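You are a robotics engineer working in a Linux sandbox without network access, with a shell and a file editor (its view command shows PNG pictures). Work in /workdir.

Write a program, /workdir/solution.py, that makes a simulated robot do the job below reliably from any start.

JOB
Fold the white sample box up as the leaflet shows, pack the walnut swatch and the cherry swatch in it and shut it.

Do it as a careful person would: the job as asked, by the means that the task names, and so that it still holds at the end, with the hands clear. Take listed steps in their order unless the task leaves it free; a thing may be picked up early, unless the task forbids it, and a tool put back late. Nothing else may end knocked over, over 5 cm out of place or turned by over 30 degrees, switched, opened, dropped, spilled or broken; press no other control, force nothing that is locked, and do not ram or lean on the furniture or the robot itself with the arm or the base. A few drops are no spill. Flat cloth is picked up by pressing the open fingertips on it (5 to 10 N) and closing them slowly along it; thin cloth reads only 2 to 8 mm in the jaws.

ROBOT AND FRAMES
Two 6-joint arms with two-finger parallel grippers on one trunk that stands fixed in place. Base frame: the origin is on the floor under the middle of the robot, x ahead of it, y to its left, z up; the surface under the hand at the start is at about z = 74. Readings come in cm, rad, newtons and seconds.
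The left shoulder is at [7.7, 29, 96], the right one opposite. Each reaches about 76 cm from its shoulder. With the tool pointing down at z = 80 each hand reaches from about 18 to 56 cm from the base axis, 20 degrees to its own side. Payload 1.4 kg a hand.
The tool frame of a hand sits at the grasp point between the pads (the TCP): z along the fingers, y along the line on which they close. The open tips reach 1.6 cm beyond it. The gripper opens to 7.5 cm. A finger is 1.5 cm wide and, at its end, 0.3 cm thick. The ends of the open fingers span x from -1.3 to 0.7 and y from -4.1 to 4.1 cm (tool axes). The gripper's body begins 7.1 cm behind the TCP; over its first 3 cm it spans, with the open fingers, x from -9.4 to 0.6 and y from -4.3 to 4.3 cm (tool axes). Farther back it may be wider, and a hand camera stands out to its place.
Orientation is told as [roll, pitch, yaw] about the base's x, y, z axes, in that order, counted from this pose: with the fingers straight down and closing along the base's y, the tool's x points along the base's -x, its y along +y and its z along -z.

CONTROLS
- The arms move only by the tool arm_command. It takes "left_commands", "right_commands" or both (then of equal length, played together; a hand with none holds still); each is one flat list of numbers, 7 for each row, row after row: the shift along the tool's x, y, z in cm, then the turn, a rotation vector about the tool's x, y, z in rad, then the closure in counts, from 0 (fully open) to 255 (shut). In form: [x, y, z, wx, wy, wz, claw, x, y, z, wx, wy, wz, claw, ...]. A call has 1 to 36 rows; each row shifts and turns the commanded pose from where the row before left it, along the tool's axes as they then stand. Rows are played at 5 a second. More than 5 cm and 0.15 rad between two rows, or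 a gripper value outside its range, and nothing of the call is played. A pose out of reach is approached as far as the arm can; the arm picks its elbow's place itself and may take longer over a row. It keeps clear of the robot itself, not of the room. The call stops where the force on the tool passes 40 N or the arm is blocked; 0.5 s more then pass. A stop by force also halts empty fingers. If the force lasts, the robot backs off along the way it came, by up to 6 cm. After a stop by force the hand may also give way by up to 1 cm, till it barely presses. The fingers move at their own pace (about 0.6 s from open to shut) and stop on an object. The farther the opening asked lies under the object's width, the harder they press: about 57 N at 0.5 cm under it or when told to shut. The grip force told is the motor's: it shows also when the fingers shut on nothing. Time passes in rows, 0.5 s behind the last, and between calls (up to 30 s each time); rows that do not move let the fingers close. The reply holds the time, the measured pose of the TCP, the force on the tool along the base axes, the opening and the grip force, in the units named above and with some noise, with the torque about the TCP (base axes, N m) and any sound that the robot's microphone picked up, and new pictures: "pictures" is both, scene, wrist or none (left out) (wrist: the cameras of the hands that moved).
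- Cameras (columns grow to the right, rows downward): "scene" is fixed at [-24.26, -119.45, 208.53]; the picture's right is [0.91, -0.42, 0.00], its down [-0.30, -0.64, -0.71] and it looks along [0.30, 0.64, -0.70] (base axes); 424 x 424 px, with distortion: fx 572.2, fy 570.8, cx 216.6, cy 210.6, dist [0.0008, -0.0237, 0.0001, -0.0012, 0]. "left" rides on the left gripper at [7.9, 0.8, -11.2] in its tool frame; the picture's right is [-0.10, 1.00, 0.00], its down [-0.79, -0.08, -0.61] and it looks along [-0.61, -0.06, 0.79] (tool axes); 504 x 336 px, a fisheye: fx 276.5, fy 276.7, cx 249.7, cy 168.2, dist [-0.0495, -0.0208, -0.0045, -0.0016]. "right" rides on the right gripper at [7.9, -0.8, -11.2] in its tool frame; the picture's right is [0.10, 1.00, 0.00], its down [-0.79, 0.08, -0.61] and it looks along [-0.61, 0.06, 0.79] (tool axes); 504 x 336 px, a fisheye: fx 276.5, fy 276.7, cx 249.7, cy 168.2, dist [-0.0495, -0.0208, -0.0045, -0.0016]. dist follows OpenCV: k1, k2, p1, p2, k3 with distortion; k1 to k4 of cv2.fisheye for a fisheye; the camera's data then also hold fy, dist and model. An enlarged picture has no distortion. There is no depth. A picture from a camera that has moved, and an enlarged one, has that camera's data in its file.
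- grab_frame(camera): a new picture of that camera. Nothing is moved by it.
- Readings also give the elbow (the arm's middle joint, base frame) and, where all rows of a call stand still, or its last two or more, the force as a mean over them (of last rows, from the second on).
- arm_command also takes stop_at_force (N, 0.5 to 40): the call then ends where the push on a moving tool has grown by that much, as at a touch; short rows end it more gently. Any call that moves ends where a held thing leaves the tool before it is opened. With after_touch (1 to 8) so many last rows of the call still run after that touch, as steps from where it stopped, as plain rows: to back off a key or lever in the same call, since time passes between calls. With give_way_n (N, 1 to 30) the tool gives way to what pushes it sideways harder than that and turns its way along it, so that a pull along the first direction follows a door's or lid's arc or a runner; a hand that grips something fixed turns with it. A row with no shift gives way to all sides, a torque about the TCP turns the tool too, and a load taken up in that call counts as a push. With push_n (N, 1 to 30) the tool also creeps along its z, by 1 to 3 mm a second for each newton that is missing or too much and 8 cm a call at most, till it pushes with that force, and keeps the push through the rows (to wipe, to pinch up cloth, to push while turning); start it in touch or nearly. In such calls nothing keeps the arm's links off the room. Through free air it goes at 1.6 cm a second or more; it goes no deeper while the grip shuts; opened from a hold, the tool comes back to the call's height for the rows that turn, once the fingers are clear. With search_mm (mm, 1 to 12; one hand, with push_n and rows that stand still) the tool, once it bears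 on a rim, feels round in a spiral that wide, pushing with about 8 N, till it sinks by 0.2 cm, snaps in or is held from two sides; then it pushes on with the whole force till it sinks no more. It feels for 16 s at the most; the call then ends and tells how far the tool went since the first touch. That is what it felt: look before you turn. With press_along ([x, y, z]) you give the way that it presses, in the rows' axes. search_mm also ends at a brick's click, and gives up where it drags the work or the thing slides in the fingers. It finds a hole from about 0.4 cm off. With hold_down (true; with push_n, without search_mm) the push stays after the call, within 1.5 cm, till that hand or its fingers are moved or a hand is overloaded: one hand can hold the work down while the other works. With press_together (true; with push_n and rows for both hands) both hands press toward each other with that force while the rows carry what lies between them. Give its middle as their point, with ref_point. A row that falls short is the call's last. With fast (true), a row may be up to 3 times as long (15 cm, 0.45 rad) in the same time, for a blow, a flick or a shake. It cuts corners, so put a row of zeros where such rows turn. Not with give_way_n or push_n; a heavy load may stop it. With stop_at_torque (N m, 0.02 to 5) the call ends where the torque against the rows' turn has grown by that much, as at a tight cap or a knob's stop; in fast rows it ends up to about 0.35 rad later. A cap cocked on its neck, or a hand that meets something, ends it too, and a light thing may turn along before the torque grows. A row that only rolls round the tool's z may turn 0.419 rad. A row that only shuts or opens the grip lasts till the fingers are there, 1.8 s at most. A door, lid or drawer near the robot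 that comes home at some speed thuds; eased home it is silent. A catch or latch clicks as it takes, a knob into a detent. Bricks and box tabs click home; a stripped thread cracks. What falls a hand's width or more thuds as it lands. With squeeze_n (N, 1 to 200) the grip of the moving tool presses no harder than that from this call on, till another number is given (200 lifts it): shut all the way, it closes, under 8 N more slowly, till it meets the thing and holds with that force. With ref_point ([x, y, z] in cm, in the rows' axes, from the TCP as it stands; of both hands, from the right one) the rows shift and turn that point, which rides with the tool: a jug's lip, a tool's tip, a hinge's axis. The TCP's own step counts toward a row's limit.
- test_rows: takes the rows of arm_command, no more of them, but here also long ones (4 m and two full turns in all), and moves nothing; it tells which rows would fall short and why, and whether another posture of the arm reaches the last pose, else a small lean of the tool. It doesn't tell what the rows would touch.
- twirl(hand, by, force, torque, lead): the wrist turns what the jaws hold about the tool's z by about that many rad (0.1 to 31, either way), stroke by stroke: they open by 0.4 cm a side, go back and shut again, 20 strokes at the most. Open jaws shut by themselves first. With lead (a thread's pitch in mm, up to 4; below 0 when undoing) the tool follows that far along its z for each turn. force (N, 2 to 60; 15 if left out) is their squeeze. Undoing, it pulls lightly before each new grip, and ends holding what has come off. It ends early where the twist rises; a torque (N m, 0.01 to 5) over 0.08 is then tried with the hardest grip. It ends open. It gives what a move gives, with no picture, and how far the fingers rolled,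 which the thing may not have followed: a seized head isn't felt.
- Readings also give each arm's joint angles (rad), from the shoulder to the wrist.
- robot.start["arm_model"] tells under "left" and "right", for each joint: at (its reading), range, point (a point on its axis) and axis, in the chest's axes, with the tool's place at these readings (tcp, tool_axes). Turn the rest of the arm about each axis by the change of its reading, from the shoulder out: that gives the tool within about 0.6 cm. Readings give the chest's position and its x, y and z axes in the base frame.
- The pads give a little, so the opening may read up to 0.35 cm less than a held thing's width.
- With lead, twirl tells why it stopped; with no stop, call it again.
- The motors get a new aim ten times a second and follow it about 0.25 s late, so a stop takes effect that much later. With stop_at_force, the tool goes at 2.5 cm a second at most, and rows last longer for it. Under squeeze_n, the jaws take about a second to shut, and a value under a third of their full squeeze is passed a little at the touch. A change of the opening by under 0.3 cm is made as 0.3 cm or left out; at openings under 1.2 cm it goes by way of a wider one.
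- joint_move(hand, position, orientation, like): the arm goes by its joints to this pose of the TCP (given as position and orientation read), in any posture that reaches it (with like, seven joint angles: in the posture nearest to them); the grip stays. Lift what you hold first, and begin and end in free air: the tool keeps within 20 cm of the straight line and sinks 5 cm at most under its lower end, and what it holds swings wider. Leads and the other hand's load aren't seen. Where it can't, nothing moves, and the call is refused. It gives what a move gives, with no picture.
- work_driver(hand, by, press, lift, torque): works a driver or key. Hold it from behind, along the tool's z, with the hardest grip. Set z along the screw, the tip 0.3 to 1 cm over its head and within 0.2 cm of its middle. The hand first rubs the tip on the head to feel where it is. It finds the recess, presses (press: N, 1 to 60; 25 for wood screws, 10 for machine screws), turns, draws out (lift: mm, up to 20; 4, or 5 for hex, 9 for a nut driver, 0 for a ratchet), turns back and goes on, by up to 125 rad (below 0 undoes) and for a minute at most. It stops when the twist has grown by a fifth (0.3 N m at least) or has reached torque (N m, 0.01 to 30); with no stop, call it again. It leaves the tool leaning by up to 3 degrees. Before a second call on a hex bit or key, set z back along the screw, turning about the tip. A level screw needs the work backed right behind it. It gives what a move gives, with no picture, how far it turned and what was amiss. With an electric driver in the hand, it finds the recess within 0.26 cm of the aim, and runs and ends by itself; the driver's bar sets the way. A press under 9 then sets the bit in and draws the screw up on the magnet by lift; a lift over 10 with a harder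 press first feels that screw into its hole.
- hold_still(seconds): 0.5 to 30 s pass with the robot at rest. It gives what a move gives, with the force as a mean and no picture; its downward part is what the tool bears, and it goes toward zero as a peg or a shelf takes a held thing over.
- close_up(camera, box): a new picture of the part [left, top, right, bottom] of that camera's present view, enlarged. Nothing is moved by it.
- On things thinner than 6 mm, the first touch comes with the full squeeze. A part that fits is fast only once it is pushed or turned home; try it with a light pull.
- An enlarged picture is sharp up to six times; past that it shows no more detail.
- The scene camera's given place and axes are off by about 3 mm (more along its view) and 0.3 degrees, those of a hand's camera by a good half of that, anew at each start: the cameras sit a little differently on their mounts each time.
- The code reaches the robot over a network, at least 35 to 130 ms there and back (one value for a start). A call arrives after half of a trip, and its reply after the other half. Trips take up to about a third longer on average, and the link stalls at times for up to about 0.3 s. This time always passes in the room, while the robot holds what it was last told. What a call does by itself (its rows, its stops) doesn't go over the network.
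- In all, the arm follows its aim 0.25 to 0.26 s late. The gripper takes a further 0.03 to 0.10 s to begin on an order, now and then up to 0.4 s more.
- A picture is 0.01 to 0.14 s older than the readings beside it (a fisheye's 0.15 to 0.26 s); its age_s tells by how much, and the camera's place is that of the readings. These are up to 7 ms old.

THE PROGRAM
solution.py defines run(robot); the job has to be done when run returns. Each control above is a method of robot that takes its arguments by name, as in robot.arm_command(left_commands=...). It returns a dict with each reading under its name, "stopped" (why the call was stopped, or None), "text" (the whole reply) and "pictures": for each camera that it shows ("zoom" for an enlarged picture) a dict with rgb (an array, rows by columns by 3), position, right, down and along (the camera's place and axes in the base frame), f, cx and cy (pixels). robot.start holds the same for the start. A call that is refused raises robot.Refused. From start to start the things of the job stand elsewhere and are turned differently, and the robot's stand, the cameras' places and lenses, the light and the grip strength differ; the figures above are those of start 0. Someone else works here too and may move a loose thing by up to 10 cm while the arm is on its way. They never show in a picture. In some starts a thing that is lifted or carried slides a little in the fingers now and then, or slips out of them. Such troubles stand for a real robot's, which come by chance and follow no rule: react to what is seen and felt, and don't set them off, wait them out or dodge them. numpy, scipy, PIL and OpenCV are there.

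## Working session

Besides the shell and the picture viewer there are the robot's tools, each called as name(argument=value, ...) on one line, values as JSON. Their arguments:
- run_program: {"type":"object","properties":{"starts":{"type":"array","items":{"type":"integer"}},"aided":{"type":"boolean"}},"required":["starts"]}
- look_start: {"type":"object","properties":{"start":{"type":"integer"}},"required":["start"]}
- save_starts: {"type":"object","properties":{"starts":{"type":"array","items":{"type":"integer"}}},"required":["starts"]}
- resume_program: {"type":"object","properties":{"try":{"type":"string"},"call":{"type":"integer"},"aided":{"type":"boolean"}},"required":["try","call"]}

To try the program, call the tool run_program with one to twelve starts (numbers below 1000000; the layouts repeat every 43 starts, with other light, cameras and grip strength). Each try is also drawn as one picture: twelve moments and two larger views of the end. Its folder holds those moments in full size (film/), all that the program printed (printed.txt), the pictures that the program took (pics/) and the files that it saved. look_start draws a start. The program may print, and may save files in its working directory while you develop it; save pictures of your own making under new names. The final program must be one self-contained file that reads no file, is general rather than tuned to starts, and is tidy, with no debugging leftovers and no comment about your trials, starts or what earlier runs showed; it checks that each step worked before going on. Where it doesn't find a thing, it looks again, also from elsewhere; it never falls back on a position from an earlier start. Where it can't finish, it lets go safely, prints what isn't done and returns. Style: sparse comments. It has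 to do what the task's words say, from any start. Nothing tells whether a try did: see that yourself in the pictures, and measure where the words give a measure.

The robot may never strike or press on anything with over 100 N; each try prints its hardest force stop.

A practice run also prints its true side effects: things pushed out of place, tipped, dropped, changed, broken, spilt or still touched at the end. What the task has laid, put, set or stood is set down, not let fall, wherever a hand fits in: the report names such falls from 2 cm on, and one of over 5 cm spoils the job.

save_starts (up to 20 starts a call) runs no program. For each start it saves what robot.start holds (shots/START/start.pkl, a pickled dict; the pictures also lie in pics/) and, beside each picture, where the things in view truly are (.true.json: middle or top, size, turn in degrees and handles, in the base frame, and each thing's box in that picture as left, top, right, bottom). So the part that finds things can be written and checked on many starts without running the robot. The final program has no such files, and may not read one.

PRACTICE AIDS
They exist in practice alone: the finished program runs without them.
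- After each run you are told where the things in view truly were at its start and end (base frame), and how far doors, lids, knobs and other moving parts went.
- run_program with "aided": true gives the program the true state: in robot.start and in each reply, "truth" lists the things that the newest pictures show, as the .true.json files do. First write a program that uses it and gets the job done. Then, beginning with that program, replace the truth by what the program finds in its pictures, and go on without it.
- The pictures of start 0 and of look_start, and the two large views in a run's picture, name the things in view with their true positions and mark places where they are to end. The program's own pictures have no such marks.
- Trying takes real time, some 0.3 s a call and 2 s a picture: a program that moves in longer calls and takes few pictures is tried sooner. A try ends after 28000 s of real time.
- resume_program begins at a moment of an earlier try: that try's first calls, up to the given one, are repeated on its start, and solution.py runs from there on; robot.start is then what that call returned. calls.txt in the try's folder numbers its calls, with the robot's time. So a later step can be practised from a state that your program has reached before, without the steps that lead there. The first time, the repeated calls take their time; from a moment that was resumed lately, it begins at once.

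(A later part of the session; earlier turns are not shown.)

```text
truly, parts that move: white sample box left side turns from 90 (shut) to 0 (open) degrees: 0 at the start, 0 to 161 on the way, 89.7 at the end; white sample box left back ear turns from 90 (shut) to 0 (open) degrees: 0 at the start, -78.3 to 172 on the way, 89.4 at the end; white sample box back wall turns from 90 (shut) to 0 (open) degrees: -0 at the start, -1.4 to 90.5 on the way, 87.5 at the end; white sample box left front ear turns from 90 (shut) to 0 (open) degrees: -0 at the start, -78.3 to 172 on the way, 89.6 at the end; white sample box left lid wing turns from 90 (shut) to 0 (open) degrees: 0 at the start, 0 to 172 on the way, 89.5 at the end; white sample box front wall turns from 90 (shut) to 0 (open) degrees: -0 at the start, -0.6 to 90.7 on the way, 89.4 at the end; white sample box lid turns from 90 (shut) to 0 (open) degrees: 0 at the start, -1.9 to 95 on the way, 95 at the end; white sample box wall top turns from 90 (shut) to 0 (open) degrees: -0 at the start, -0.8 to 96.9 on the way, 91.8 at the end

start 130: the program ran to its end; ended at 1309 s after 739 calls; force stops 0; side effects: none; picture: runs/084_start130/film.png
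truly, at the start (base frame, cm): white sample box middle [37.0, 28.5, 74.1], turned 27.0 degrees; walnut swatch middle [22.5, -15.4, 74.8], turned -48.0 degrees; white sample box inside top [36.9, 28.7, 74.3], turned 27.0 degrees; cherry swatch middle [24.0, 6.8, 74.8], turned 144.0 degrees; white sample box left side middle [26.3, 23.0, 74.1], turned to 0.0 degrees (shut 90.0, open 0.0); white sample box left front ear middle [31.2, 13.5, 74.1], turned to -0.0 degrees (shut 90.0, open 0.0); white sample box left back ear middle [21.5, 32.3, 74.1], turned to 0.0 degrees (shut 90.0, open 0.0); white sample box back wall middle [32.1, 37.9, 74.1], turned to -0.0 degrees (shut 90.0, open 0.0); white sample box front wall middle [41.8, 19.1, 74.1], turned to -0.0 degrees (shut 90.0, open 0.0); white sample box wall top middle [43.0, 16.8, 74.1], turned to -0.0 degrees (shut 90.0, open 0.0); white sample box inner wall middle [44.2, 14.4, 74.1], turned to 0.0 degrees (shut 90.0, open 0.0); white sample box right side middle [47.6, 34.0, 74.1], turned to 0.0 degrees (shut 90.0, open 0.0); white sample box left lid wing middle [17.6, 42.0, 74.1], turned to 0.0 degrees (shut 90.0, open 0.0); white sample box lid middle [27.5, 46.7, 74.1], turned to 0.0 degrees (shut 90.0, open 0.0); white sample box right back ear middle [42.8, 43.3, 74.1], turned to 0.0 degrees (shut 90.0, open 0.0); white sample box right front ear middle [52.6, 24.5, 74.1], turned to -0.0 degrees (shut 90.0, open 0.0)
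truly, at the end (base frame, cm): white sample box middle [41.9, -14.9, 74.1], turned 6.0 degrees; walnut swatch middle [45.3, -13.6, 75.1], turned 96.0 degrees; white sample box inside top [41.9, -14.7, 74.3], turned 6.0 degrees; cherry swatch middle [37.7, -14.3, 75.1], turned -82.0 degrees; white sample box left front ear middle [36.0, -23.4, 76.5], turned to 89.6 degrees (shut 90.0, open 0.0); white sample box wall top middle [42.7, -22.7, 78.8], turned to 93.3 degrees (shut 90.0, open 0.0); white sample box front wall middle [42.8, -23.0, 76.5], turned to 89.4 degrees (shut 90.0, open 0.0); white sample box inner wall middle [42.7, -22.3, 76.5], turned to 85.8 degrees (shut 90.0, open 0.0); white sample box lid flap middle [42.6, -21.9, 76.3], turned to 84.7 degrees (shut 90.0, open 0.0); white sample box left side middle [32.3, -15.9, 76.5], turned to 89.8 degrees (shut 90.0, open 0.0); white sample box left lid wing middle [32.7, -15.4, 76.7], turned to 89.1 degrees (shut 90.0, open 0.0); white sample box right front ear middle [49.4, -22.0, 76.5], turned to 89.6 degrees (shut 90.0, open 0.0); white sample box lid middle [41.9, -14.2, 78.5], turned to 94.9 degrees (shut 90.0, open 0.0); white sample box left back ear middle [34.1, -7.8, 76.5], turned to 89.4 degrees (shut 90.0, open 0.0); white sample box right lid wing middle [51.0, -13.5, 76.7], turned to 92.1 degrees (shut 90.0, open 0.0); white sample box right side middle [51.5, -13.9, 76.5], turned to 90.0 degrees (shut 90.0, open 0.0)
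truly, parts that move: white sample box left side turns from 90 (shut) to 0 (open) degrees: 0 at the start, 0 to 153.1 on the way, 89.8 at the end; white sample box left front ear turns from 90 (shut) to 0 (open) degrees: -0 at the start, -44.6 to 172 on the way, 89.6 at the end; white sample box left back ear turns from 90 (shut) to 0 (open) degrees: 0 at the start, -53.5 to 172 on the way, 89.4 at the end; white sample box back wall turns from 90 (shut) to 0 (open) degrees: -0 at the start, -1.5 to 90.5 on the way, 87.5 at the end; white sample box front wall turns from 90 (shut) to 0 (open) degrees: -0 at the start, -0.2 to 91.3 on the way, 89.4 at the end; white sample box wall top turns from 90 (shut) to 0 (open) degrees: -0 at the start, -0.6 to 98.1 on the way, 93.3 at the end; white sample box inner wall turns from 90 (shut) to 0 (open) degrees: 0 at the start, 0 to 109.5 on the way, 85.8 at the end; white sample box right side turns from 90 (shut) to 0 (open) degrees: 0 at the start, 0 to 161.1 on the way, 90 at the end

start 131: the program ran to its end; ended at 1255 s after 757 calls; force stops 0; side effects: none; picture: runs/084_start131/film.png
truly, at the start (base frame, cm): white sample box middle [41.0, 10.6, 74.1], turned -29.0 degrees; walnut swatch middle [33.8, -26.5, 74.8], turned -171.0 degrees; white sample box inside top [41.1, 10.7, 74.3], turned -29.0 degrees; cherry swatch middle [37.3, -14.4, 74.8], turned 152.0 degrees; white sample box left front ear middle [25.3, 7.1, 74.1], turned to -0.0 degrees (shut 90.0, open 0.0); white sample box left side middle [30.5, 16.5, 74.1], turned to 0.0 degrees (shut 90.0, open 0.0); white sample box front wall middle [35.8, 1.4, 74.1], turned to -0.0 degrees (shut 90.0, open 0.0); white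 sample box wall top middle [34.5, -0.9, 74.1], turned to -0.0 degrees (shut 90.0, open 0.0); white sample box inner wall middle [33.2, -3.2, 74.1], turned to 0.0 degrees (shut 90.0, open 0.0); white sample box left back ear middle [35.7, 25.6, 74.1], turned to 0.0 degrees (shut 90.0, open 0.0); white sample box back wall middle [46.2, 19.7, 74.1], turned to -0.0 degrees (shut 90.0, open 0.0); white sample box right front ear middle [46.2, -4.7, 74.1], turned to -0.0 degrees (shut 90.0, open 0.0); white sample box right side middle [51.5, 4.7, 74.1], turned to 0.0 degrees (shut 90.0, open 0.0); white sample box right back ear middle [56.6, 13.8, 74.1], turned to 0.0 degrees (shut 90.0, open 0.0); white sample box left lid wing middle [41.6, 34.1, 74.1], turned to 0.0 degrees (shut 90.0, open 0.0); white sample box lid middle [51.1, 28.5, 74.1], turned to 0.0 degrees (shut 90.0, open 0.0)
truly, at the end (base frame, cm): white sample box middle [40.8, -10.3, 74.1], turned 6.0 degrees; walnut swatch middle [44.5, -9.5, 75.1], turned 96.0 degrees; white sample box inside top [40.8, -10.2, 74.3], turned 6.0 degrees; cherry swatch middle [36.8, -10.3, 75.1], turned -84.0 degrees; white sample box left front ear middle [34.9, -18.8, 76.5], turned to 89.6 degrees (shut 90.0, open 0.0); white sample box wall top middle [41.6, -18.2, 78.8], turned to 93.8 degrees (shut 90.0, open 0.0); white sample box front wall middle [41.7, -18.5, 76.5], turned to 89.4 degrees (shut 90.0, open 0.0); white sample box inner wall middle [41.6, -17.8, 76.5], turned to 85.3 degrees (shut 90.0, open 0.0); white sample box lid flap middle [41.6, -17.3, 76.3], turned to 84.7 degrees (shut 90.0, open 0.0); white sample box left side middle [31.2, -11.4, 76.5], turned to 89.7 degrees (shut 90.0, open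 0.0); white sample box left lid wing middle [31.6, -10.8, 76.7], turned to 89.7 degrees (shut 90.0, open 0.0); white sample box right front ear middle [48.4, -17.4, 76.5], turned to 89.6 degrees (shut 90.0, open 0.0); white sample box lid middle [40.8, -9.6, 78.5], turned to 95.0 degrees (shut 90.0, open 0.0); white sample box left back ear middle [33.0, -3.3, 76.5], turned to 89.4 degrees (shut 90.0, open 0.0); white sample box right side middle [50.4, -9.3, 76.5], turned to 89.7 degrees (shut 90.0, open 0.0); white sample box back wall middle [40.0, -2.1, 76.5], turned to 87.5 degrees (shut 90.0, open 0.0)
truly, parts that move: white sample box left front ear turns from 90 (shut) to 0 (open) degrees: -0 at the start, -78.9 to 172 on the way, 89.6 at the end; white sample box left side turns from 90 (shut) to 0 (open) degrees: 0 at the start, 0 to 161.6 on the way, 89.7 at the end; white sample box front wall turns from 90 (shut) to 0 (open) degrees: -0 at the start, -0.3 to 91.2 on the way, 89.4 at the end; white sample box wall top turns from 90 (shut) to 0 (open) degrees: -0 at the start, -0.5 to 97.6 on the way, 93.8 at the end; white sample box inner wall turns from 90 (shut) to 0 (open) degrees: 0 at the start, 0 to 109.2 on the way, 85.3 at the end; white sample box left back ear turns from 90 (shut) to 0 (open) degrees: 0 at the start, -78.9 to 172 on the way, 89.4 at the end; white sample box back wall turns from 90 (shut) to 0 (open) degrees: -0 at the start, -1.6 to 90.5 on the way, 87.5 at the end; white sample box right front ear turns from 90 (shut) to 0 (open) degrees: -0 at the start, -48.5 to 172 on the way, 89.6 at the end

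start 132: the program ran to its end; ended at 1281 s after 742 calls; force stops 1, the hardest at 40 N; side effects: none; picture: runs/084_start132/film.png
truly, at the start (base frame, cm): white sample box middle [51.2, 5.1, 74.1], turned 7.0 degrees; walnut swatch middle [36.1, -19.3, 74.8], turned -137.0 degrees; white sample box inside top [51.2, 5.3, 74.3], turned 7.0 degrees; cherry swatch middle [49.6, -21.4, 74.8], turned -44.0 degrees; white sample box left back ear middle [38.0, 14.0, 74.1], turned to 0.0 degrees (shut 90.0, open 0.0); white sample box left side middle [39.3, 3.6, 74.1], turned to 0.0 degrees (shut 90.0, open 0.0); white sample box left front ear middle [40.6, -7.0, 74.1], turned to -0.0 degrees (shut 90.0, open 0.0); white sample box left lid wing middle [37.7, 24.4, 74.1], turned to 0.0 degrees (shut 90.0, open 0.0); white sample box inner wall middle [53.2, -10.6, 74.1], turned to 0.0 degrees (shut 90.0, open 0.0); white sample box wall top middle [52.8, -8.0, 74.1], turned to -0.0 degrees (shut 90.0, open 0.0); white sample box back wall middle [49.9, 15.6, 74.1], turned to -0.0 degrees (shut 90.0, open 0.0); white sample box front wall middle [52.5, -5.3, 74.1], turned to -0.0 degrees (shut 90.0, open 0.0); white sample box lid middle [48.7, 25.5, 74.1], turned to 0.0 degrees (shut 90.0, open 0.0); white sample box lid flap middle [47.5, 35.0, 74.1], turned to 0.0 degrees (shut 90.0, open 0.0); white sample box right back ear middle [61.8, 17.0, 74.1], turned to 0.0 degrees (shut 90.0, open 0.0); white sample box right front ear middle [64.4, -4.1, 74.1], turned to -0.0 degrees (shut 90.0, open 0.0)
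truly, at the end (base frame, cm): white sample box middle [44.1, -10.6, 74.1], turned 2.0 degrees; walnut swatch middle [47.4, -9.4, 75.1], turned -88.0 degrees; white sample box inside top [44.1, -10.5, 74.3], turned 2.0 degrees; cherry swatch middle [40.0, -10.1, 75.1], turned 94.0 degrees; white sample box left front ear middle [37.6, -18.7, 76.5], turned to 89.6 degrees (shut 90.0, open 0.0); white sample box wall top middle [44.4, -18.5, 78.8], turned to 94.4 degrees (shut 90.0, open 0.0); white sample box front wall middle [44.4, -18.8, 76.5], turned to 89.4 degrees (shut 90.0, open 0.0); white sample box inner wall middle [44.3, -18.1, 76.5], turned to 84.7 degrees (shut 90.0, open 0.0); white sample box lid flap middle [44.3, -17.6, 76.3], turned to 84.6 degrees (shut 90.0, open 0.0); white sample box left side middle [34.5, -10.9, 76.5], turned to 89.7 degrees (shut 90.0, open 0.0); white sample box left lid wing middle [34.9, -10.4, 76.7], turned to 89.6 degrees (shut 90.0, open 0.0); white sample box right front ear middle [51.1, -18.2, 76.5], turned to 89.6 degrees (shut 90.0, open 0.0); white sample box lid middle [44.1, -9.9, 78.5], turned to 95.0 degrees (shut 90.0, open 0.0); white sample box left back ear middle [36.8, -3.0, 76.5], turned to 89.4 degrees (shut 90.0, open 0.0); white sample box right lid wing middle [53.2, -9.8, 76.7], turned to 92.0 degrees (shut 90.0, open 0.0); white sample box right side middle [53.8, -10.3, 76.5], turned to 89.9 degrees (shut 90.0, open 0.0)
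truly, parts that move: white sample box left back ear turns from 90 (shut) to 0 (open) degrees: 0 at the start, -63.8 to 172 on the way, 89.4 at the end; white sample box left side turns from 90 (shut) to 0 (open) degrees: 0 at the start, 0 to 159.1 on the way, 89.7 at the end; white sample box left front ear turns from 90 (shut) to 0 (open) degrees: -0 at the start, -72.5 to 172 on the way, 89.6 at the end; white sample box left lid wing turns from 90 (shut) to 0 (open) degrees: 0 at the start, 0 to 172 on the way, 89.6 at the end; white sample box inner wall turns from 90 (shut) to 0 (open) degrees: 0 at the start, 0 to 109.3 on the way, 84.7 at the end; white sample box wall top turns from 90 (shut) to 0 (open) degrees: -0 at the start, -0.9 to 97.8 on the way, 94.4 at the end; white sample box back wall turns from 90 (shut) to 0 (open) degrees: -0 at the start, -1.5 to 90.5 on the way, 87.5 at the end; white sample box front wall turns from 90 (shut) to 0 (open) degrees: -0 at the start, -0.6 to 90.9 on the way, 89.4 at the end

start 133: the program ran to its end; ended at 1294 s after 766 calls; force stops 0; side effects: none; picture: runs/084_start133/film.png
truly, at the start (base frame, cm): white sample box middle [31.6, 4.3, 74.1], turned -8.0 degrees; walnut swatch middle [24.8, -22.7, 74.8], turned -11.0 degrees; white sample box inside top [31.6, 4.5, 74.3], turned -8.0 degrees; cherry swatch middle [57.7, -10.7, 74.8], turned -110.0 degrees; white sample box left side middle [19.7, 5.9, 74.1], turned to 0.0 degrees (shut 90.0, open 0.0); white sample box inner wall middle [29.5, -11.4, 74.1], turned to 0.0 degrees (shut 90.0, open 0.0); white sample box back wall middle [33.0, 14.8, 74.1], turned to -0.0 degrees (shut 90.0, open 0.0); white sample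 box left back ear middle [21.1, 16.3, 74.1], turned to 0.0 degrees (shut 90.0, open 0.0); white sample box wall top middle [29.8, -8.8, 74.1], turned to -0.0 degrees (shut 90.0, open 0.0); white sample box front wall middle [30.2, -6.1, 74.1], turned to -0.0 degrees (shut 90.0, open 0.0); white sample box left front ear middle [18.3, -4.7, 74.1], turned to -0.0 degrees (shut 90.0, open 0.0); white sample box right front ear middle [42.1, -7.9, 74.1], turned to -0.0 degrees (shut 90.0, open 0.0); white sample box right side middle [43.5, 2.7, 74.1], turned to 0.0 degrees (shut 90.0, open 0.0); white sample box lid middle [34.3, 24.7, 74.1], turned to 0.0 degrees (shut 90.0, open 0.0); white sample box left lid wing middle [23.5, 26.4, 74.1], turned to 0.0 degrees (shut 90.0, open 0.0); white sample box right back ear middle [44.9, 13.1, 74.1], turned to 0.0 degrees (shut 90.0, open 0.0)
truly, at the end (base frame, cm): white sample box middle [41.3, -7.3, 74.1], turned 15.0 degrees; walnut swatch middle [44.5, -5.5, 75.1], turned -75.0 degrees; white sample box inside top [41.2, -7.1, 74.3], turned 15.0 degrees; cherry swatch middle [37.3, -7.7, 75.1], turned -75.0 degrees; white sample box left front ear middle [36.8, -16.6, 76.5], turned to 89.6 degrees (shut 90.0, open 0.0); white sample box wall top middle [43.3, -14.9, 78.8], turned to 94.4 degrees (shut 90.0, open 0.0); white sample box front wall middle [43.4, -15.2, 76.5], turned to 89.4 degrees (shut 90.0, open 0.0); white sample box inner wall middle [43.2, -14.5, 76.5], turned to 84.7 degrees (shut 90.0, open 0.0); white sample box lid flap middle [43.1, -14.1, 76.3], turned to 84.6 degrees (shut 90.0, open 0.0); white sample box left side middle [31.9, -9.8, 76.5], turned to 89.8 degrees (shut 90.0, open 0.0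); white sample box left lid wing middle [32.3, -9.2, 76.7], turned to 91.6 degrees (shut 90.0, open 0.0); leaflet middle [63.9, 27.1, 87.3], turned -90.0 degrees; white sample box right front ear middle [49.8, -13.1, 76.5], turned to 89.6 degrees (shut 90.0, open 0.0); white sample box lid middle [41.1, -6.6, 78.5], turned to 95.0 degrees (shut 90.0, open 0.0); white sample box left back ear middle [32.5, -1.5, 76.5], turned to 89.4 degrees (shut 90.0, open 0.0); white sample box back wall middle [39.2, 0.7, 76.5], turned to 87.5 degrees (shut 90.0, open 0.0)
truly, parts that move: white sample box left side turns from 90 (shut) to 0 (open) degrees: 0 at the start, 0 to 154.6 on the way, 89.8 at the end; white sample box inner wall turns from 90 (shut) to 0 (open) degrees: 0 at the start, 0 to 110.3 on the way, 84.7 at the end; white sample box back wall turns from 90 (shut) to 0 (open) degrees: -0 at the start, -1.3 to 90.5 on the way, 87.5 at the end; white sample box left back ear turns from 90 (shut) to 0 (open) degrees: 0 at the start, -58.1 to 172 on the way, 89.4 at the end; white sample box wall top turns from 90 (shut) to 0 (open) degrees: -0 at the start, -0.6 to 97.2 on the way, 94.4 at the end; white sample box front wall turns from 90 (shut) to 0 (open) degrees: -0 at the start, -0.3 to 91.4 on the way, 89.4 at the end; white sample box left front ear turns from 90 (shut) to 0 (open) degrees: -0 at the start, -49.8 to 172 on the way, 89.6 at the end; white sample box right front ear turns from 90 (shut) to 0 (open) degrees: -0 at the start, -78.6 to 172 on the way, 89.6 at the end

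start 134: the program ran to its end; ended at 1298 s after 763 calls; force stops 0; side effects: none; picture: runs/084_start134/film.png
truly, at the start (base frame, cm): white sample box middle [35.5, 24.1, 74.1], turned 38.0 degrees; walnut swatch middle [24.6, -10.4, 74.8], turned 90.0 degrees; white sample box inside top [35.4, 24.2, 74.3], turned 38.0 degrees; cherry swatch middle [38.0, -14.0, 74.8], turned -125.0 degrees; white sample box back wall middle [29.1, 32.4, 74.1], turned to -0.0 degrees (shut 90.0, open 0.0); white sample box left side middle [26.0, 16.7, 74.1], turned to 0.0 degrees (shut 90.0, open 0.0); white sample box left back ear middle [19.6, 25.1, 74.1], turned to 0.0 degrees (shut 90.0, open 0.0); white sample box left front ear middle [32.5, 8.2, 74.1], turned to -0.0 degrees (shut 90.0, open 0.0); white sample box front wall middle [41.9, 15.7, 74.1], turned to -0.0 degrees (shut 90.0, open 0.0); white sample box right side middle [45.0, 31.4, 74.1], turned to 0.0 degrees (shut 90.0, open 0.0); white sample box right back ear middle [38.6, 39.7, 74.1], turned to 0.0 degrees (shut 90.0, open 0.0); white sample box wall top middle [43.5, 13.6, 74.1], turned to -0.0 degrees (shut 90.0, open 0.0); white sample box lid middle [23.0, 40.3, 74.1], turned to -0.0 degrees (shut 90.0, open 0.0); white sample box left lid wing middle [14.1, 33.9, 74.1], turned to 0.0 degrees (shut 90.0, open 0.0); white sample box inner wall middle [45.2, 11.5, 74.1], turned to 0.0 degrees (shut 90.0, open 0.0); white sample box right front ear middle [51.6, 22.9, 74.1], turned to -0.0 degrees (shut 90.0, open 0.0)
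truly, at the end (base frame, cm): white sample box middle [42.1, -12.8, 74.1], turned 5.0 degrees; walnut swatch middle [45.4, -11.8, 75.1], turned 95.0 degrees; white sample box inside top [42.1, -12.7, 74.3], turned 5.0 degrees; cherry swatch middle [37.7, -12.9, 75.1], turned 98.0 degrees; white sample box left front ear middle [36.1, -21.2, 76.5], turned to 89.6 degrees (shut 90.0, open 0.0); white sample box wall top middle [42.8, -20.6, 78.9], turned to 81.5 degrees (shut 90.0, open 0.0); white sample box front wall middle [42.8, -21.0, 76.5], turned to 89.5 degrees (shut 90.0, open 0.0); white sample box inner wall middle [42.7, -20.3, 76.6], turned to 98.0 degrees (shut 90.0, open 0.0); white sample box lid flap middle [42.7, -19.8, 76.3], turned to 84.1 degrees (shut 90.0, open 0.0); white sample box left side middle [32.5, -13.7, 76.5], turned to 89.6 degrees (shut 90.0, open 0.0); white sample box left lid wing middle [32.8, -13.1, 76.7], turned to 88.7 degrees (shut 90.0, open 0.0); white sample box right front ear middle [49.5, -20.1, 76.5], turned to 89.6 degrees (shut 90.0, open 0.0); white sample box lid middle [42.0, -12.1, 78.5], turned to 95.0 degrees (shut 90.0, open 0.0); white sample box left back ear middle [34.4, -5.6, 76.5], turned to 89.5 degrees (shut 90.0, open 0.0); leaflet middle [66.6, 23.2, 87.3], turned -90.0 degrees; white sample box right lid wing middle [51.2, -11.6, 76.7], turned to 90.8 degrees (shut 90.0, open 0.0)
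truly, parts that move: white sample box back wall turns from 90 (shut) to 0 (open) degrees: -0 at the start, -1.6 to 90.5 on the way, 87.5 at the end; white sample box left side turns from 90 (shut) to 0 (open) degrees: 0 at the start, 0 to 152.9 on the way, 89.6 at the end; white sample box left back ear turns from 90 (shut) to 0 (open) degrees: 0 at the start, -52.6 to 172 on the way, 89.5 at the end; white sample box left front ear turns from 90 (shut) to 0 (open) degrees: -0 at the start, -43.3 to 172 on the way, 89.6 at the end; white sample box front wall turns from 90 (shut) to 0 (open) degrees: -0 at the start, -0.3 to 90.8 on the way, 89.5 at the end; white sample box right side turns from 90 (shut) to 0 (open) degrees: 0 at the start, 0 to 160.9 on the way, 89.7 at the end; white sample box right back ear turns from 90 (shut) to 0 (open) degrees: 0 at the start, -78.1 to 172 on the way, 89.6 at the end; white sample box wall top turns from 90 (shut) to 0 (open) degrees: -0 at the start, -0.1 to 97.7 on the way, 81.5 at the end

start 135: the program ran to its end; ended at 1156 s after 689 calls; force stops 0; side effects: none; picture: runs/084_start135/film.png
truly, at the start (base frame, cm): white sample box middle [43.7, 19.5, 74.1], turned -18.0 degrees; walnut swatch middle [47.2, -23.6, 74.8], turned 53.0 degrees; white sample box inside top [43.7, 19.7, 74.3], turned -18.0 degrees; cherry swatch middle [58.4, -10.0, 74.8], turned 140.0 degrees; white sample box left front ear middle [28.9, 13.1, 74.1], turned to -0.0 degrees (shut 90.0, open 0.0); white sample box front wall middle [40.3, 9.5, 74.1], turned to -0.0 degrees (shut 90.0, open 0.0); white sample box wall top middle [39.5, 7.0, 74.1], turned to -0.0 degrees (shut 90.0, open 0.0);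 white sample box left side middle [32.3, 23.3, 74.1], turned to 0.0 degrees (shut 90.0, open 0.0); white sample box inner wall middle [38.7, 4.5, 74.1], turned to 0.0 degrees (shut 90.0, open 0.0); white sample box left back ear middle [35.6, 33.2, 74.1], turned to 0.0 degrees (shut 90.0, open 0.0); white sample box right front ear middle [51.7, 5.5, 74.1], turned to -0.0 degrees (shut 90.0, open 0.0); white sample box back wall middle [47.0, 29.5, 74.1], turned to -0.0 degrees (shut 90.0, open 0.0); white sample box right side middle [55.1, 15.7, 74.1], turned to 0.0 degrees (shut 90.0, open 0.0); white sample box right back ear middle [58.4, 25.6, 74.1], turned to 0.0 degrees (shut 90.0, open 0.0); white sample box left lid wing middle [39.8, 42.7, 74.1], turned to 0.0 degrees (shut 90.0, open 0.0); white sample box lid middle [50.2, 39.0, 74.1], turned to 0.0 degrees (shut 90.0, open 0.0)
truly, at the end (base frame, cm): white sample box middle [42.0, -10.3, 74.1], turned 12.0 degrees; walnut swatch middle [45.1, -8.9, 75.1], turned -77.0 degrees; white sample box inside top [41.9, -10.2, 74.3], turned 12.0 degrees; white sample box left front ear middle [37.0, -19.4, 76.5], turned to 89.6 degrees (shut 90.0, open 0.0); white sample box wall top middle [43.6, -18.0, 78.8], turned to 92.7 degrees (shut 90.0, open 0.0); white sample box front wall middle [43.7, -18.3, 76.5], turned to 89.4 degrees (shut 90.0, open 0.0); white sample box inner wall middle [43.5, -17.6, 76.5], turned to 86.4 degrees (shut 90.0, open 0.0); white sample box lid flap middle [43.4, -17.2, 76.3], turned to 84.7 degrees (shut 90.0, open 0.0); white sample box left side middle [32.5, -12.4, 76.5], turned to 89.7 degrees (shut 90.0, open 0.0); white sample box left lid wing middle [32.9, -11.8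, 76.7], turned to 89.7 degrees (shut 90.0, open 0.0); white sample box right front ear middle [50.2, -16.6, 76.5], turned to 89.6 degrees (shut 90.0, open 0.0); white sample box lid middle [41.8, -9.6, 78.5], turned to 94.9 degrees (shut 90.0, open 0.0); white sample box left back ear middle [33.5, -4.1, 76.5], turned to 89.4 degrees (shut 90.0, open 0.0); white sample box right lid wing middle [50.8, -8.0, 76.7], turned to 93.6 degrees (shut 90.0, open 0.0); white sample box right side middle [51.4, -8.3, 76.5], turned to 89.7 degrees (shut 90.0, open 0.0); white sample box back wall middle [40.2, -2.3, 76.5], turned to 87.5 degrees (shut 90.0, open 0.0)
truly, parts that move: white sample box left front ear turns from 90 (shut) to 0 (open) degrees: -0 at the start, -72.3 to 172 on the way, 89.6 at the end; white sample box front wall turns from 90 (shut) to 0 (open) degrees: -0 at the start, -0.3 to 91 on the way, 89.4 at the end; white sample box wall top turns from 90 (shut) to 0 (open) degrees: -0 at the start, -0 to 96.3 on the way, 92.7 at the end; white sample box left side turns from 90 (shut) to 0 (open) degrees: 0 at the start, 0 to 159 on the way, 89.7 at the end; white sample box inner wall turns from 90 (shut) to 0 (open) degrees: 0 at the start, 0 to 109.6 on the way, 86.4 at the end; white sample box left back ear turns from 90 (shut) to 0 (open) degrees: 0 at the start, -64 to 172 on the way, 89.4 at the end; white sample box right front ear turns from 90 (shut) to 0 (open) degrees: -0 at the start, -74.9 to 172 on the way, 89.6 at the end; white sample box back wall turns from 90 (shut) to 0 (open) degrees: -0 at the start, -1 to 90.5 on the way, 87.5 at the end

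start 136: the program ran to its end; ended at 1275 s after 778 calls; force stops 1, the hardest at 40 N; side effects: none; picture: runs/084_start136/film.png
truly, at the start (base frame, cm): white sample box middle [40.9, 9.3, 74.1], turned -18.0 degrees; walnut swatch middle [34.1, -21.2, 74.8], turned 62.0 degrees; white sample box inside top [41.0, 9.4, 74.3], turned -18.0 degrees; cherry swatch middle [57.4, -14.9, 74.8], turned -67.0 degrees; white sample box left side middle [29.5, 13.0, 74.1], turned to 0.0 degrees (shut 90.0, open 0.0); white sample box left front ear middle [26.2, 2.8, 74.1], turned to -0.0 degrees (shut 90.0, open 0.0); white sample box front wall middle [37.7, -0.7, 74.1], turned to -0.0 degrees (shut 90.0, open 0.0); white sample box inner wall middle [36.0, -5.8, 74.1], turned to 0.0 degrees (shut 90.0, open 0.0); white sample box left back ear middle [32.7, 22.9, 74.1], turned to 0.0 degrees (shut 90.0, open 0.0); white sample box wall top middle [36.8, -3.3, 74.1], turned to -0.0 degrees (shut 90.0, open 0.0); white sample box back wall middle [44.2, 19.3, 74.1], turned to -0.0 degrees (shut 90.0, open 0.0); white sample box right front ear middle [49.0, -4.6, 74.1], turned to -0.0 degrees (shut 90.0, open 0.0); white sample box right side middle [52.3, 5.6, 74.1], turned to 0.0 degrees (shut 90.0, open 0.0); white sample box left lid wing middle [36.9, 32.5, 74.1], turned to 0.0 degrees (shut 90.0, open 0.0); white sample box right back ear middle [55.5, 15.5, 74.1], turned to 0.0 degrees (shut 90.0, open 0.0); white sample box lid middle [47.2, 28.8, 74.1], turned to 0.0 degrees (shut 90.0, open 0.0)
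truly, at the end (base frame, cm): white sample box middle [41.1, -6.8, 74.1], turned 15.0 degrees; walnut swatch middle [44.5, -5.2, 75.1], turned -75.0 degrees; white sample box inside top [41.1, -6.7, 74.3], turned 15.0 degrees; cherry swatch middle [37.0, -7.1, 75.1], turned 107.0 degrees; white sample box left front ear middle [36.6, -16.1, 76.5], turned to 89.6 degrees (shut 90.0, open 0.0); white sample box wall top middle [43.1, -14.4, 78.8], turned to 91.4 degrees (shut 90.0, open 0.0); white sample box front wall middle [43.2, -14.7, 76.5], turned to 89.4 degrees (shut 90.0, open 0.0); white sample box inner wall middle [43.0, -14.0, 76.5], turned to 87.7 degrees (shut 90.0, open 0.0); white sample box lid flap middle [42.9, -13.6, 76.4], turned to 85.2 degrees (shut 90.0, open 0.0); white sample box left side middle [31.8, -9.3, 76.5], turned to 90.0 degrees (shut 90.0, open 0.0); white sample box left lid wing middle [32.2, -8.7, 76.8], turned to 91.9 degrees (shut 90.0, open 0.0); white sample box right front ear middle [49.6, -12.7, 76.5], turned to 89.6 degrees (shut 90.0, open 0.0); white sample box lid middle [40.9, -6.1, 78.6], turned to 94.4 degrees (shut 90.0, open 0.0); white sample box left back ear middle [32.3, -1.0, 76.5], turned to 89.4 degrees (shut 90.0, open 0.0); white sample box back wall middle [39.0, 1.2, 76.5], turned to 87.4 degrees (shut 90.0, open 0.0)
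truly, parts that move: white sample box left side turns from 90 (shut) to 0 (open) degrees: 0 at the start, 0 to 157.2 on the way, 90 at the end; white sample box left front ear turns from 90 (shut) to 0 (open) degrees: -0 at the start, -66.9 to 172 on the way, 89.6 at the end; white sample box front wall turns from 90 (shut) to 0 (open) degrees: -0 at the start, -0.2 to 90.8 on the way, 89.4 at the end; white sample box inner wall turns from 90 (shut) to 0 (open) degrees: 0 at the start, 0 to 110 on the way, 87.7 at the end; white sample box left back ear turns from 90 (shut) to 0 (open) degrees: 0 at the start, -57.4 to 172 on the way, 89.4 at the end; white sample box wall top turns from 90 (shut) to 0 (open) degrees: -0 at the start, -0.5 to 98.3 on the way, 91.4 at the end; white sample box back wall turns from 90 (shut) to 0 (open) degrees: -0 at the start, -1.5 to 90.5 on the way, 87.4 at the end; white sample box right front ear turns from 90 (shut) to 0 (open) degrees: -0 at the start, -78.7 to 172 on the way, 89.6 at the end

start 137: the program ran to its end; ended at 1361 s after 764 calls; force stops 0; side effects: none; picture: runs/084_start137/film.png
truly, at the start (base frame, cm): white sample box middle [37.5, -1.7, 74.1], turned -7.0 degrees; walnut swatch middle [33.0, -30.0, 74.8], turned -140.0 degrees; white sample box inside top [37.5, -1.5, 74.3], turned -7.0 degrees; cherry swatch middle [59.9, -26.9, 74.8], turned 103.0 degrees; white sample box lid flap middle [40.9, 28.2, 74.1], turned to 0.0 degrees (shut 90.0, open 0.0); white sample box left lid wing middle [28.9, 20.3, 74.1], turned to 0.0 degrees (shut 90.0, open 0.0); white sample box inner wall middle [35.6, -17.4, 74.1], turned to 0.0 degrees (shut 90.0, open 0.0); white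 sample box lid middle [39.8, 18.7, 74.1], turned to 0.0 degrees (shut 90.0, open 0.0); white sample box wall top middle [35.9, -14.8, 74.1], turned to -0.0 degrees (shut 90.0, open 0.0); white sample box left front ear middle [24.3, -11.0, 74.1], turned to -0.0 degrees (shut 90.0, open 0.0); white sample box front wall middle [36.3, -12.1, 74.1], turned to -0.0 degrees (shut 90.0, open 0.0); white sample box left back ear middle [26.8, 10.1, 74.1], turned to 0.0 degrees (shut 90.0, open 0.0); white sample box right lid wing middle [50.8, 17.7, 74.1], turned to 0.0 degrees (shut 90.0, open 0.0); white sample box right front ear middle [48.2, -13.7, 74.1], turned to -0.0 degrees (shut 90.0, open 0.0); white sample box back wall middle [38.7, 8.8, 74.1], turned to -0.0 degrees (shut 90.0, open 0.0); white sample box left side middle [25.5, -0.3, 74.1], turned to 0.0 degrees (shut 90.0, open 0.0)
truly, at the end (base frame, cm): white sample box middle [44.3, -10.8, 74.1], turned 5.0 degrees; walnut swatch middle [47.9, -9.5, 75.1], turned -85.0 degrees; white sample box inside top [44.3, -10.6, 74.3], turned 5.0 degrees; cherry swatch middle [40.1, -9.7, 75.1], turned -84.0 degrees; white sample box left front ear middle [38.4, -19.2, 76.4], turned to 89.6 degrees (shut 90.0, open 0.0); white sample box wall top middle [45.1, -18.6, 78.9], turned to 89.7 degrees (shut 90.0, open 0.0); white sample box front wall middle [45.1, -18.9, 76.5], turned to 89.4 degrees (shut 90.0, open 0.0); white sample box inner wall middle [45.0, -18.2, 76.5], turned to 89.4 degrees (shut 90.0, open 0.0); white sample box lid flap middle [45.0, -17.8, 76.3], turned to 84.7 degrees (shut 90.0, open 0.0); white sample box left side middle [34.8, -11.7, 76.5], turned to 91.3 degrees (shut 90.0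, open 0.0); white sample box left lid wing middle [35.1, -11.2, 76.7], turned to 89.3 degrees (shut 90.0, open 0.0); white sample box right front ear middle [51.8, -18.0, 76.5], turned to 89.6 degrees (shut 90.0, open 0.0); white sample box lid middle [44.3, -10.1, 78.5], turned to 95.0 degrees (shut 90.0, open 0.0); white sample box left back ear middle [36.7, -3.6, 76.4], turned to 89.5 degrees (shut 90.0, open 0.0); white sample box right lid wing middle [53.4, -9.4, 76.7], turned to 92.9 degrees (shut 90.0, open 0.0); white sample box right side middle [54.0, -9.9, 76.5], turned to 89.8 degrees (shut 90.0, open 0.0)
truly, parts that move: white sample box lid flap turns from 90 (shut) to 0 (open) degrees: 0 at the start, 0 to 115.3 on the way, 84.7 at the end; white sample box left lid wing turns from 90 (shut) to 0 (open) degrees: 0 at the start, 0 to 172 on the way, 89.3 at the end; white sample box inner wall turns from 90 (shut) to 0 (open) degrees: 0 at the start, 0 to 109.4 on the way, 89.4 at the end; white sample box lid turns from 90 (shut) to 0 (open) degrees: 0 at the start, -2.7 to 95 on the way, 95 at the end; white sample box wall top turns from 90 (shut) to 0 (open) degrees: -0 at the start, -0.5 to 98.3 on the way, 89.7 at the end; white sample box left front ear turns from 90 (shut) to 0 (open) degrees: -0 at the start, -66.8 to 172 on the way, 89.6 at the end; white sample box front wall turns from 90 (shut) to 0 (open) degrees: -0 at the start, -0.2 to 91.4 on the way, 89.4 at the end; white sample box left back ear turns from 90 (shut) to 0 (open) degrees: 0 at the start, -57.8 to 172 on the way, 89.5 at the end

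start 138: the program ran to its end; ended at 1487 s after 913 calls; force stops 3, the hardest at 49 N; side effects: none; picture: runs/084_start138/film.png
truly, at the start (base frame, cm): white sample box middle [45.2, -1.7, 74.1], turned -30.0 degrees; walnut swatch middle [41.2, -34.0, 74.8], turned 160.0 degrees; white sample box inside top [45.3, -1.6, 74.3], turned -30.0 degrees; cherry swatch middle [59.5, -25.9, 74.8], turned -142.0 degrees; white sample box inner wall middle [37.4, -15.5, 74.1], turned to 0.0 degrees (shut 90.0, open 0.0); white sample box wall top middle [38.7, -13.2, 74.1], turned to -0.0 degrees (shut 90.0, open 0.0); white sample box front wall middle [40.0, -10.9, 74.1], turned to -0.0 degrees (shut 90.0, open 0.0); white sample box left lid wing middle [46.0, 21.8, 74.1], turned to 0.0 degrees (shut 90.0, open 0.0); white sample box left front ear middle [29.5, -5.1, 74.1], turned to -0.0 degrees (shut 90.0, open 0.0); white sample box right front ear middle [50.3, -17.0, 74.1], turned to -0.0 degrees (shut 90.0, open 0.0); white sample box left back ear middle [40.0, 13.3, 74.1], turned to 0.0 degrees (shut 90.0, open 0.0); white sample box left side middle [34.8, 4.2, 74.1], turned to 0.0 degrees (shut 90.0, open 0.0); white sample box right side middle [55.7, -7.7, 74.1], turned to 0.0 degrees (shut 90.0, open 0.0); white sample box lid flap middle [60.1, 24.4, 74.1], turned to 0.0 degrees (shut 90.0, open 0.0); white sample box lid middle [55.4, 16.1, 74.1], turned to 0.0 degrees (shut 90.0, open 0.0); white sample box back wall middle [50.4, 7.4, 74.1], turned to -0.0 degrees (shut 90.0, open 0.0)
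truly, at the end (base frame, cm): white sample box middle [38.4, -17.5, 74.2], turned -26.0 degrees; walnut swatch middle [41.2, -34.0, 74.8], turned 160.0 degrees; white sample box inside top [38.5, -17.3, 74.3], turned -26.0 degrees; cherry swatch middle [54.5, -36.6, 74.8], turned -176.0 degrees; white sample box wall top middle [34.9, -24.5, 78.8], turned to 94.1 degrees (shut 90.0, open 0.0); white sample box front wall middle [34.8, -24.8, 76.5], turned to 89.4 degrees (shut 90.0, open 0.0); white sample box right front ear middle [40.9, -27.5, 76.5], turned to 89.6 degrees (shut 90.0, open 0.0); white sample box inner wall middle [35.1, -24.1, 76.5], turned to 85.1 degrees (shut 90.0, open 0.0); white sample box left front ear middle [28.9, -21.5, 76.5], turned to 89.6 degrees (shut 90.0, open 0.0); white sample box right side middle [47.0, -21.7, 76.5], turned to 89.8 degrees (shut 90.0, open 0.0); white sample box left side middle [29.7, -13.2, 76.5], turned to 90.1 degrees (shut 90.0, open 0.0); white sample box right back ear middle [48.1, -13.6, 76.5], turned to 89.8 degrees (shut 90.0, open 0.0); white sample box left back ear middle [35.6, -7.2, 76.5], turned to 87.0 degrees (shut 90.0, open 0.0); white sample box back wall middle [43.1, -8.0, 74.2], turned to -0.1 degrees (shut 90.0, open 0.0); white sample box left lid wing middle [38.9, 5.5, 75.9], turned to 73.7 degrees (shut 90.0, open 0.0); white sample box lid flap middle [51.4, 8.8, 75.7], turned to 53.5 degrees (shut 90.0, open 0.0)
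truly, parts that move: white sample box inner wall turns from 90 (shut) to 0 (open) degrees: 0 at the start, 0 to 109.9 on the way, 85.1 at the end; white sample box wall top turns from 90 (shut) to 0 (open) degrees: -0 at the start, -0.9 to 97.5 on the way, 94.1 at the end; white sample box front wall turns from 90 (shut) to 0 (open) degrees: -0 at the start, -0.5 to 91.3 on the way, 89.4 at the end; white sample box left lid wing turns from 90 (shut) to 0 (open) degrees: 0 at the start, 0 to 172 on the way, 73.7 at the end; white sample box left front ear turns from 90 (shut) to 0 (open) degrees: -0 at the start, -78.9 to 172 on the way, 89.6 at the end; white sample box right front ear turns from 90 (shut) to 0 (open) degrees: -0 at the start, -77 to 172 on the way, 89.6 at the end; white sample box left back ear turns from 90 (shut) to 0 (open) degrees: 0 at the start, -78.9 to 172 on the way, 87 at the end; white sample box left side turns from 90 (shut) to 0 (open) degrees: 0 at the start, 0 to 161.4 on the way, 90.1 at the end
Not done from folding the box on: the near wing would not stay folded.
```

View /workdir/runs/084_start135/film.png

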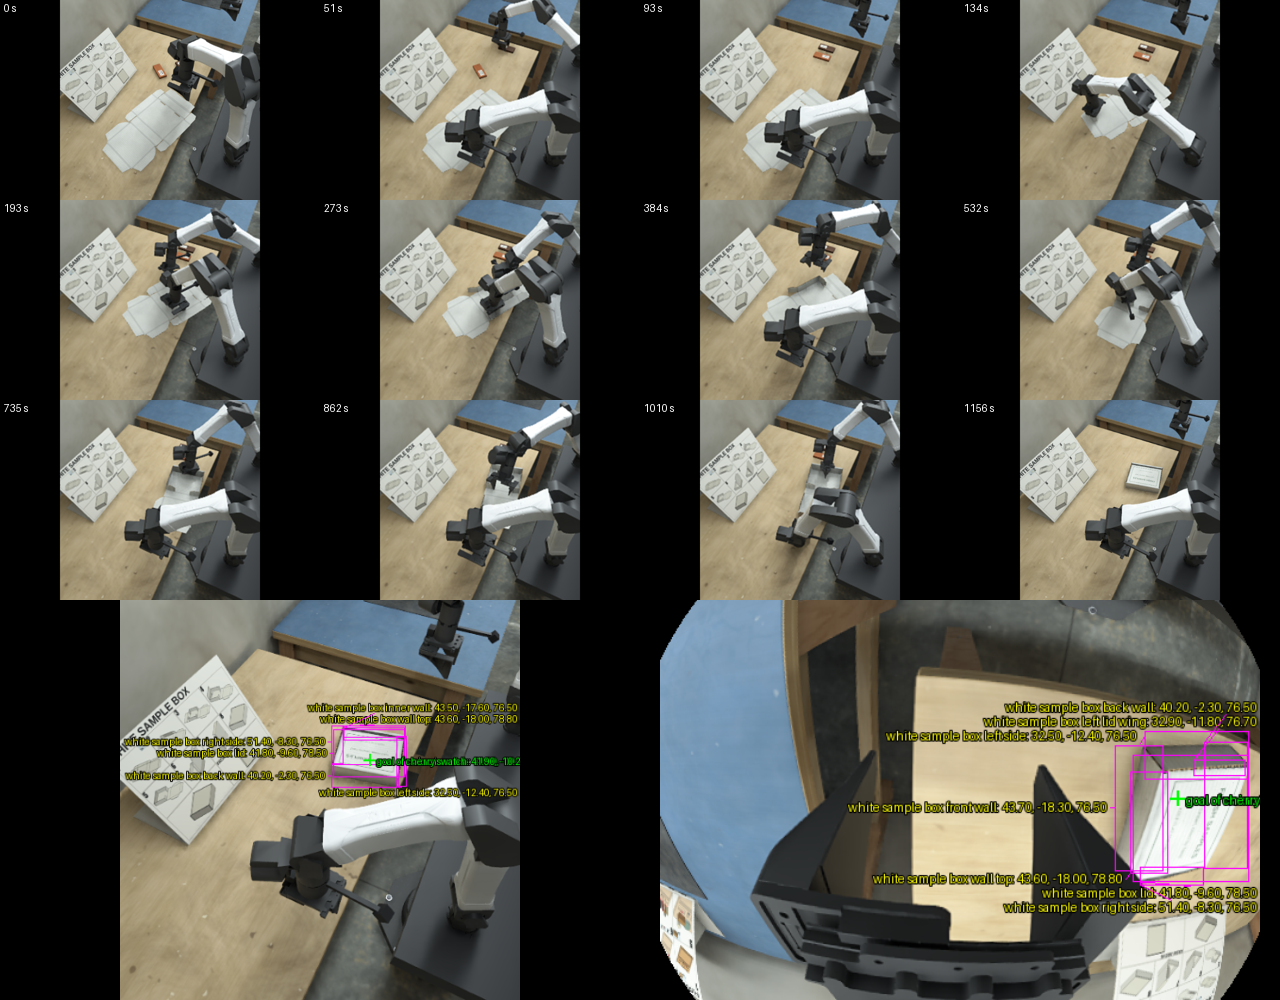

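View /workdir/runs/084_start138/film.png

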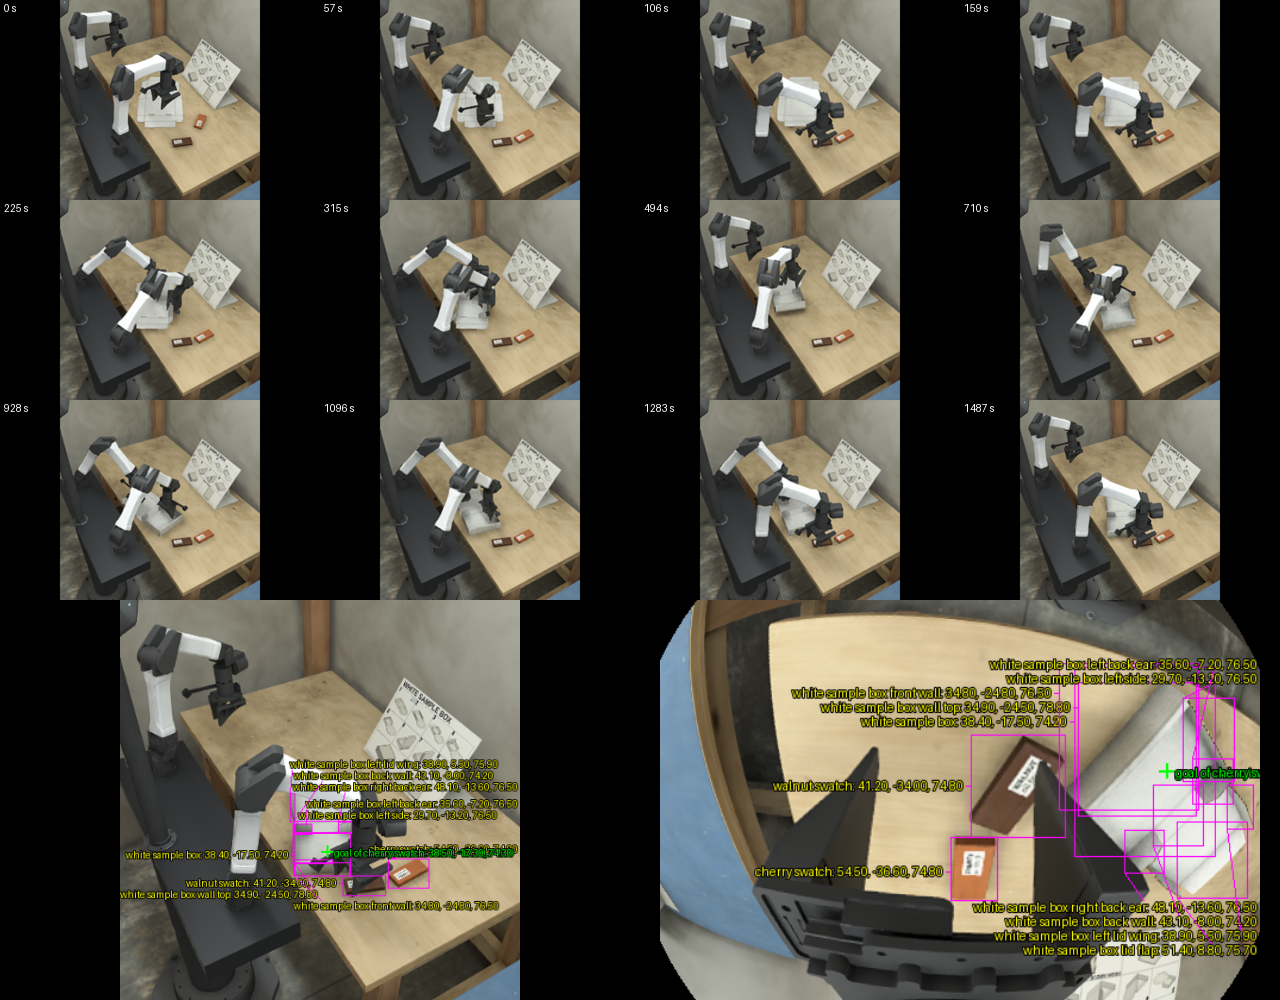

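```bash
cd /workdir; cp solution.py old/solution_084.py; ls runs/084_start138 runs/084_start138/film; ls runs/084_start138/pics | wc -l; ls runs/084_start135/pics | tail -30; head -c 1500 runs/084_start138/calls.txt
```

```text
runs/084_start138:
calls.txt
film
film.png
pics
printed.txt
solution.py

runs/084_start138/film:
00_0s.png
01_57s.png
02_106s.png
03_159s.png
04_225s.png
05_315s.png
06_494s.png
07_710s.png
08_928s.png
09_1096s.png
10_1283s.png
11_1487s.png
340
654_zoom.json
654_zoom.png
655_zoom.json
655_zoom.png
658_zoom.json
658_zoom.png
660_zoom.json
660_zoom.png
662_zoom.json
662_zoom.png
675_zoom.json
675_zoom.png
677_zoom.json
677_zoom.png
679_zoom.json
679_zoom.png
681_zoom.json
681_zoom.png
693_zoom.json
693_zoom.png
695_zoom.json
695_zoom.png
700_zoom.json
700_zoom.png
712_zoom.json
712_zoom.png
741_zoom.json
741_zoom.png
742_zoom.json
742_zoom.png
1 2.2 s arm_command
2 2.3 s close_up
3 4.7 s arm_command
4 4.8 s close_up
5 10.4 s arm_command
6 14.0 s arm_command
7 14.1 s close_up
8 16.8 s arm_command
9 19.8 s arm_command
10 19.9 s close_up
11 37.4 s arm_command
12 37.4 s close_up
13 38.9 s arm_command
14 40.3 s arm_command
15 42.1 s arm_command
16 43.3 s arm_command
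17 45.1 s arm_command
18 46.2 s arm_command
19 47.2 s arm_command
20 48.2 s arm_command
21 49.2 s arm_command
22 50.6 s arm_command
23 51.8 s arm_command
24 53.4 s arm_command
25 53.5 s close_up
26 56.7 s arm_command
27 56.8 s close_up
28 57.9 s arm_command
29 58.9 s arm_command
30 59.9 s arm_command
31 61.5 s arm_command
32 67.3 s arm_command
33 69.0 s arm_command
34 71.5 s arm_command
35 74.5 s arm_command
36 78.5 s arm_command
37 78.6 s close_up
38 78.8 s close_up
39 84.8 s arm_command
40 88.8 s arm_command
41 88.9 s close_up
42 90.1 s arm_command
43 91.7 s arm_command
44 97.5 s arm_command
45 99.3 s arm_command
46 101.8 s arm_command
47 106.1 s arm_command
48 109.4 s arm_command
49 109.5 s close_up
50 109.6 s close_up
51 115.9 s arm_command
52 116.0 s close_up
53 117.3 s arm_command
54 119.1 s arm_command
55 123.7 s arm_command
56 123.8 s close_up
57 125.0 s arm_command
58 126.0 s arm_command
59 126.8 s arm_command
60 127.8 s arm_command
61 128.8 s arm_command
62 130.1 s arm_command
63 131.5 s arm_command
64 132.8 s arm_command
65 133.6 s arm_command
66 134.4 s arm_command
67 135.2 s arm_command
68 136.0 s arm_command
69 136.9 s arm_command
70 137.7 s ar
```

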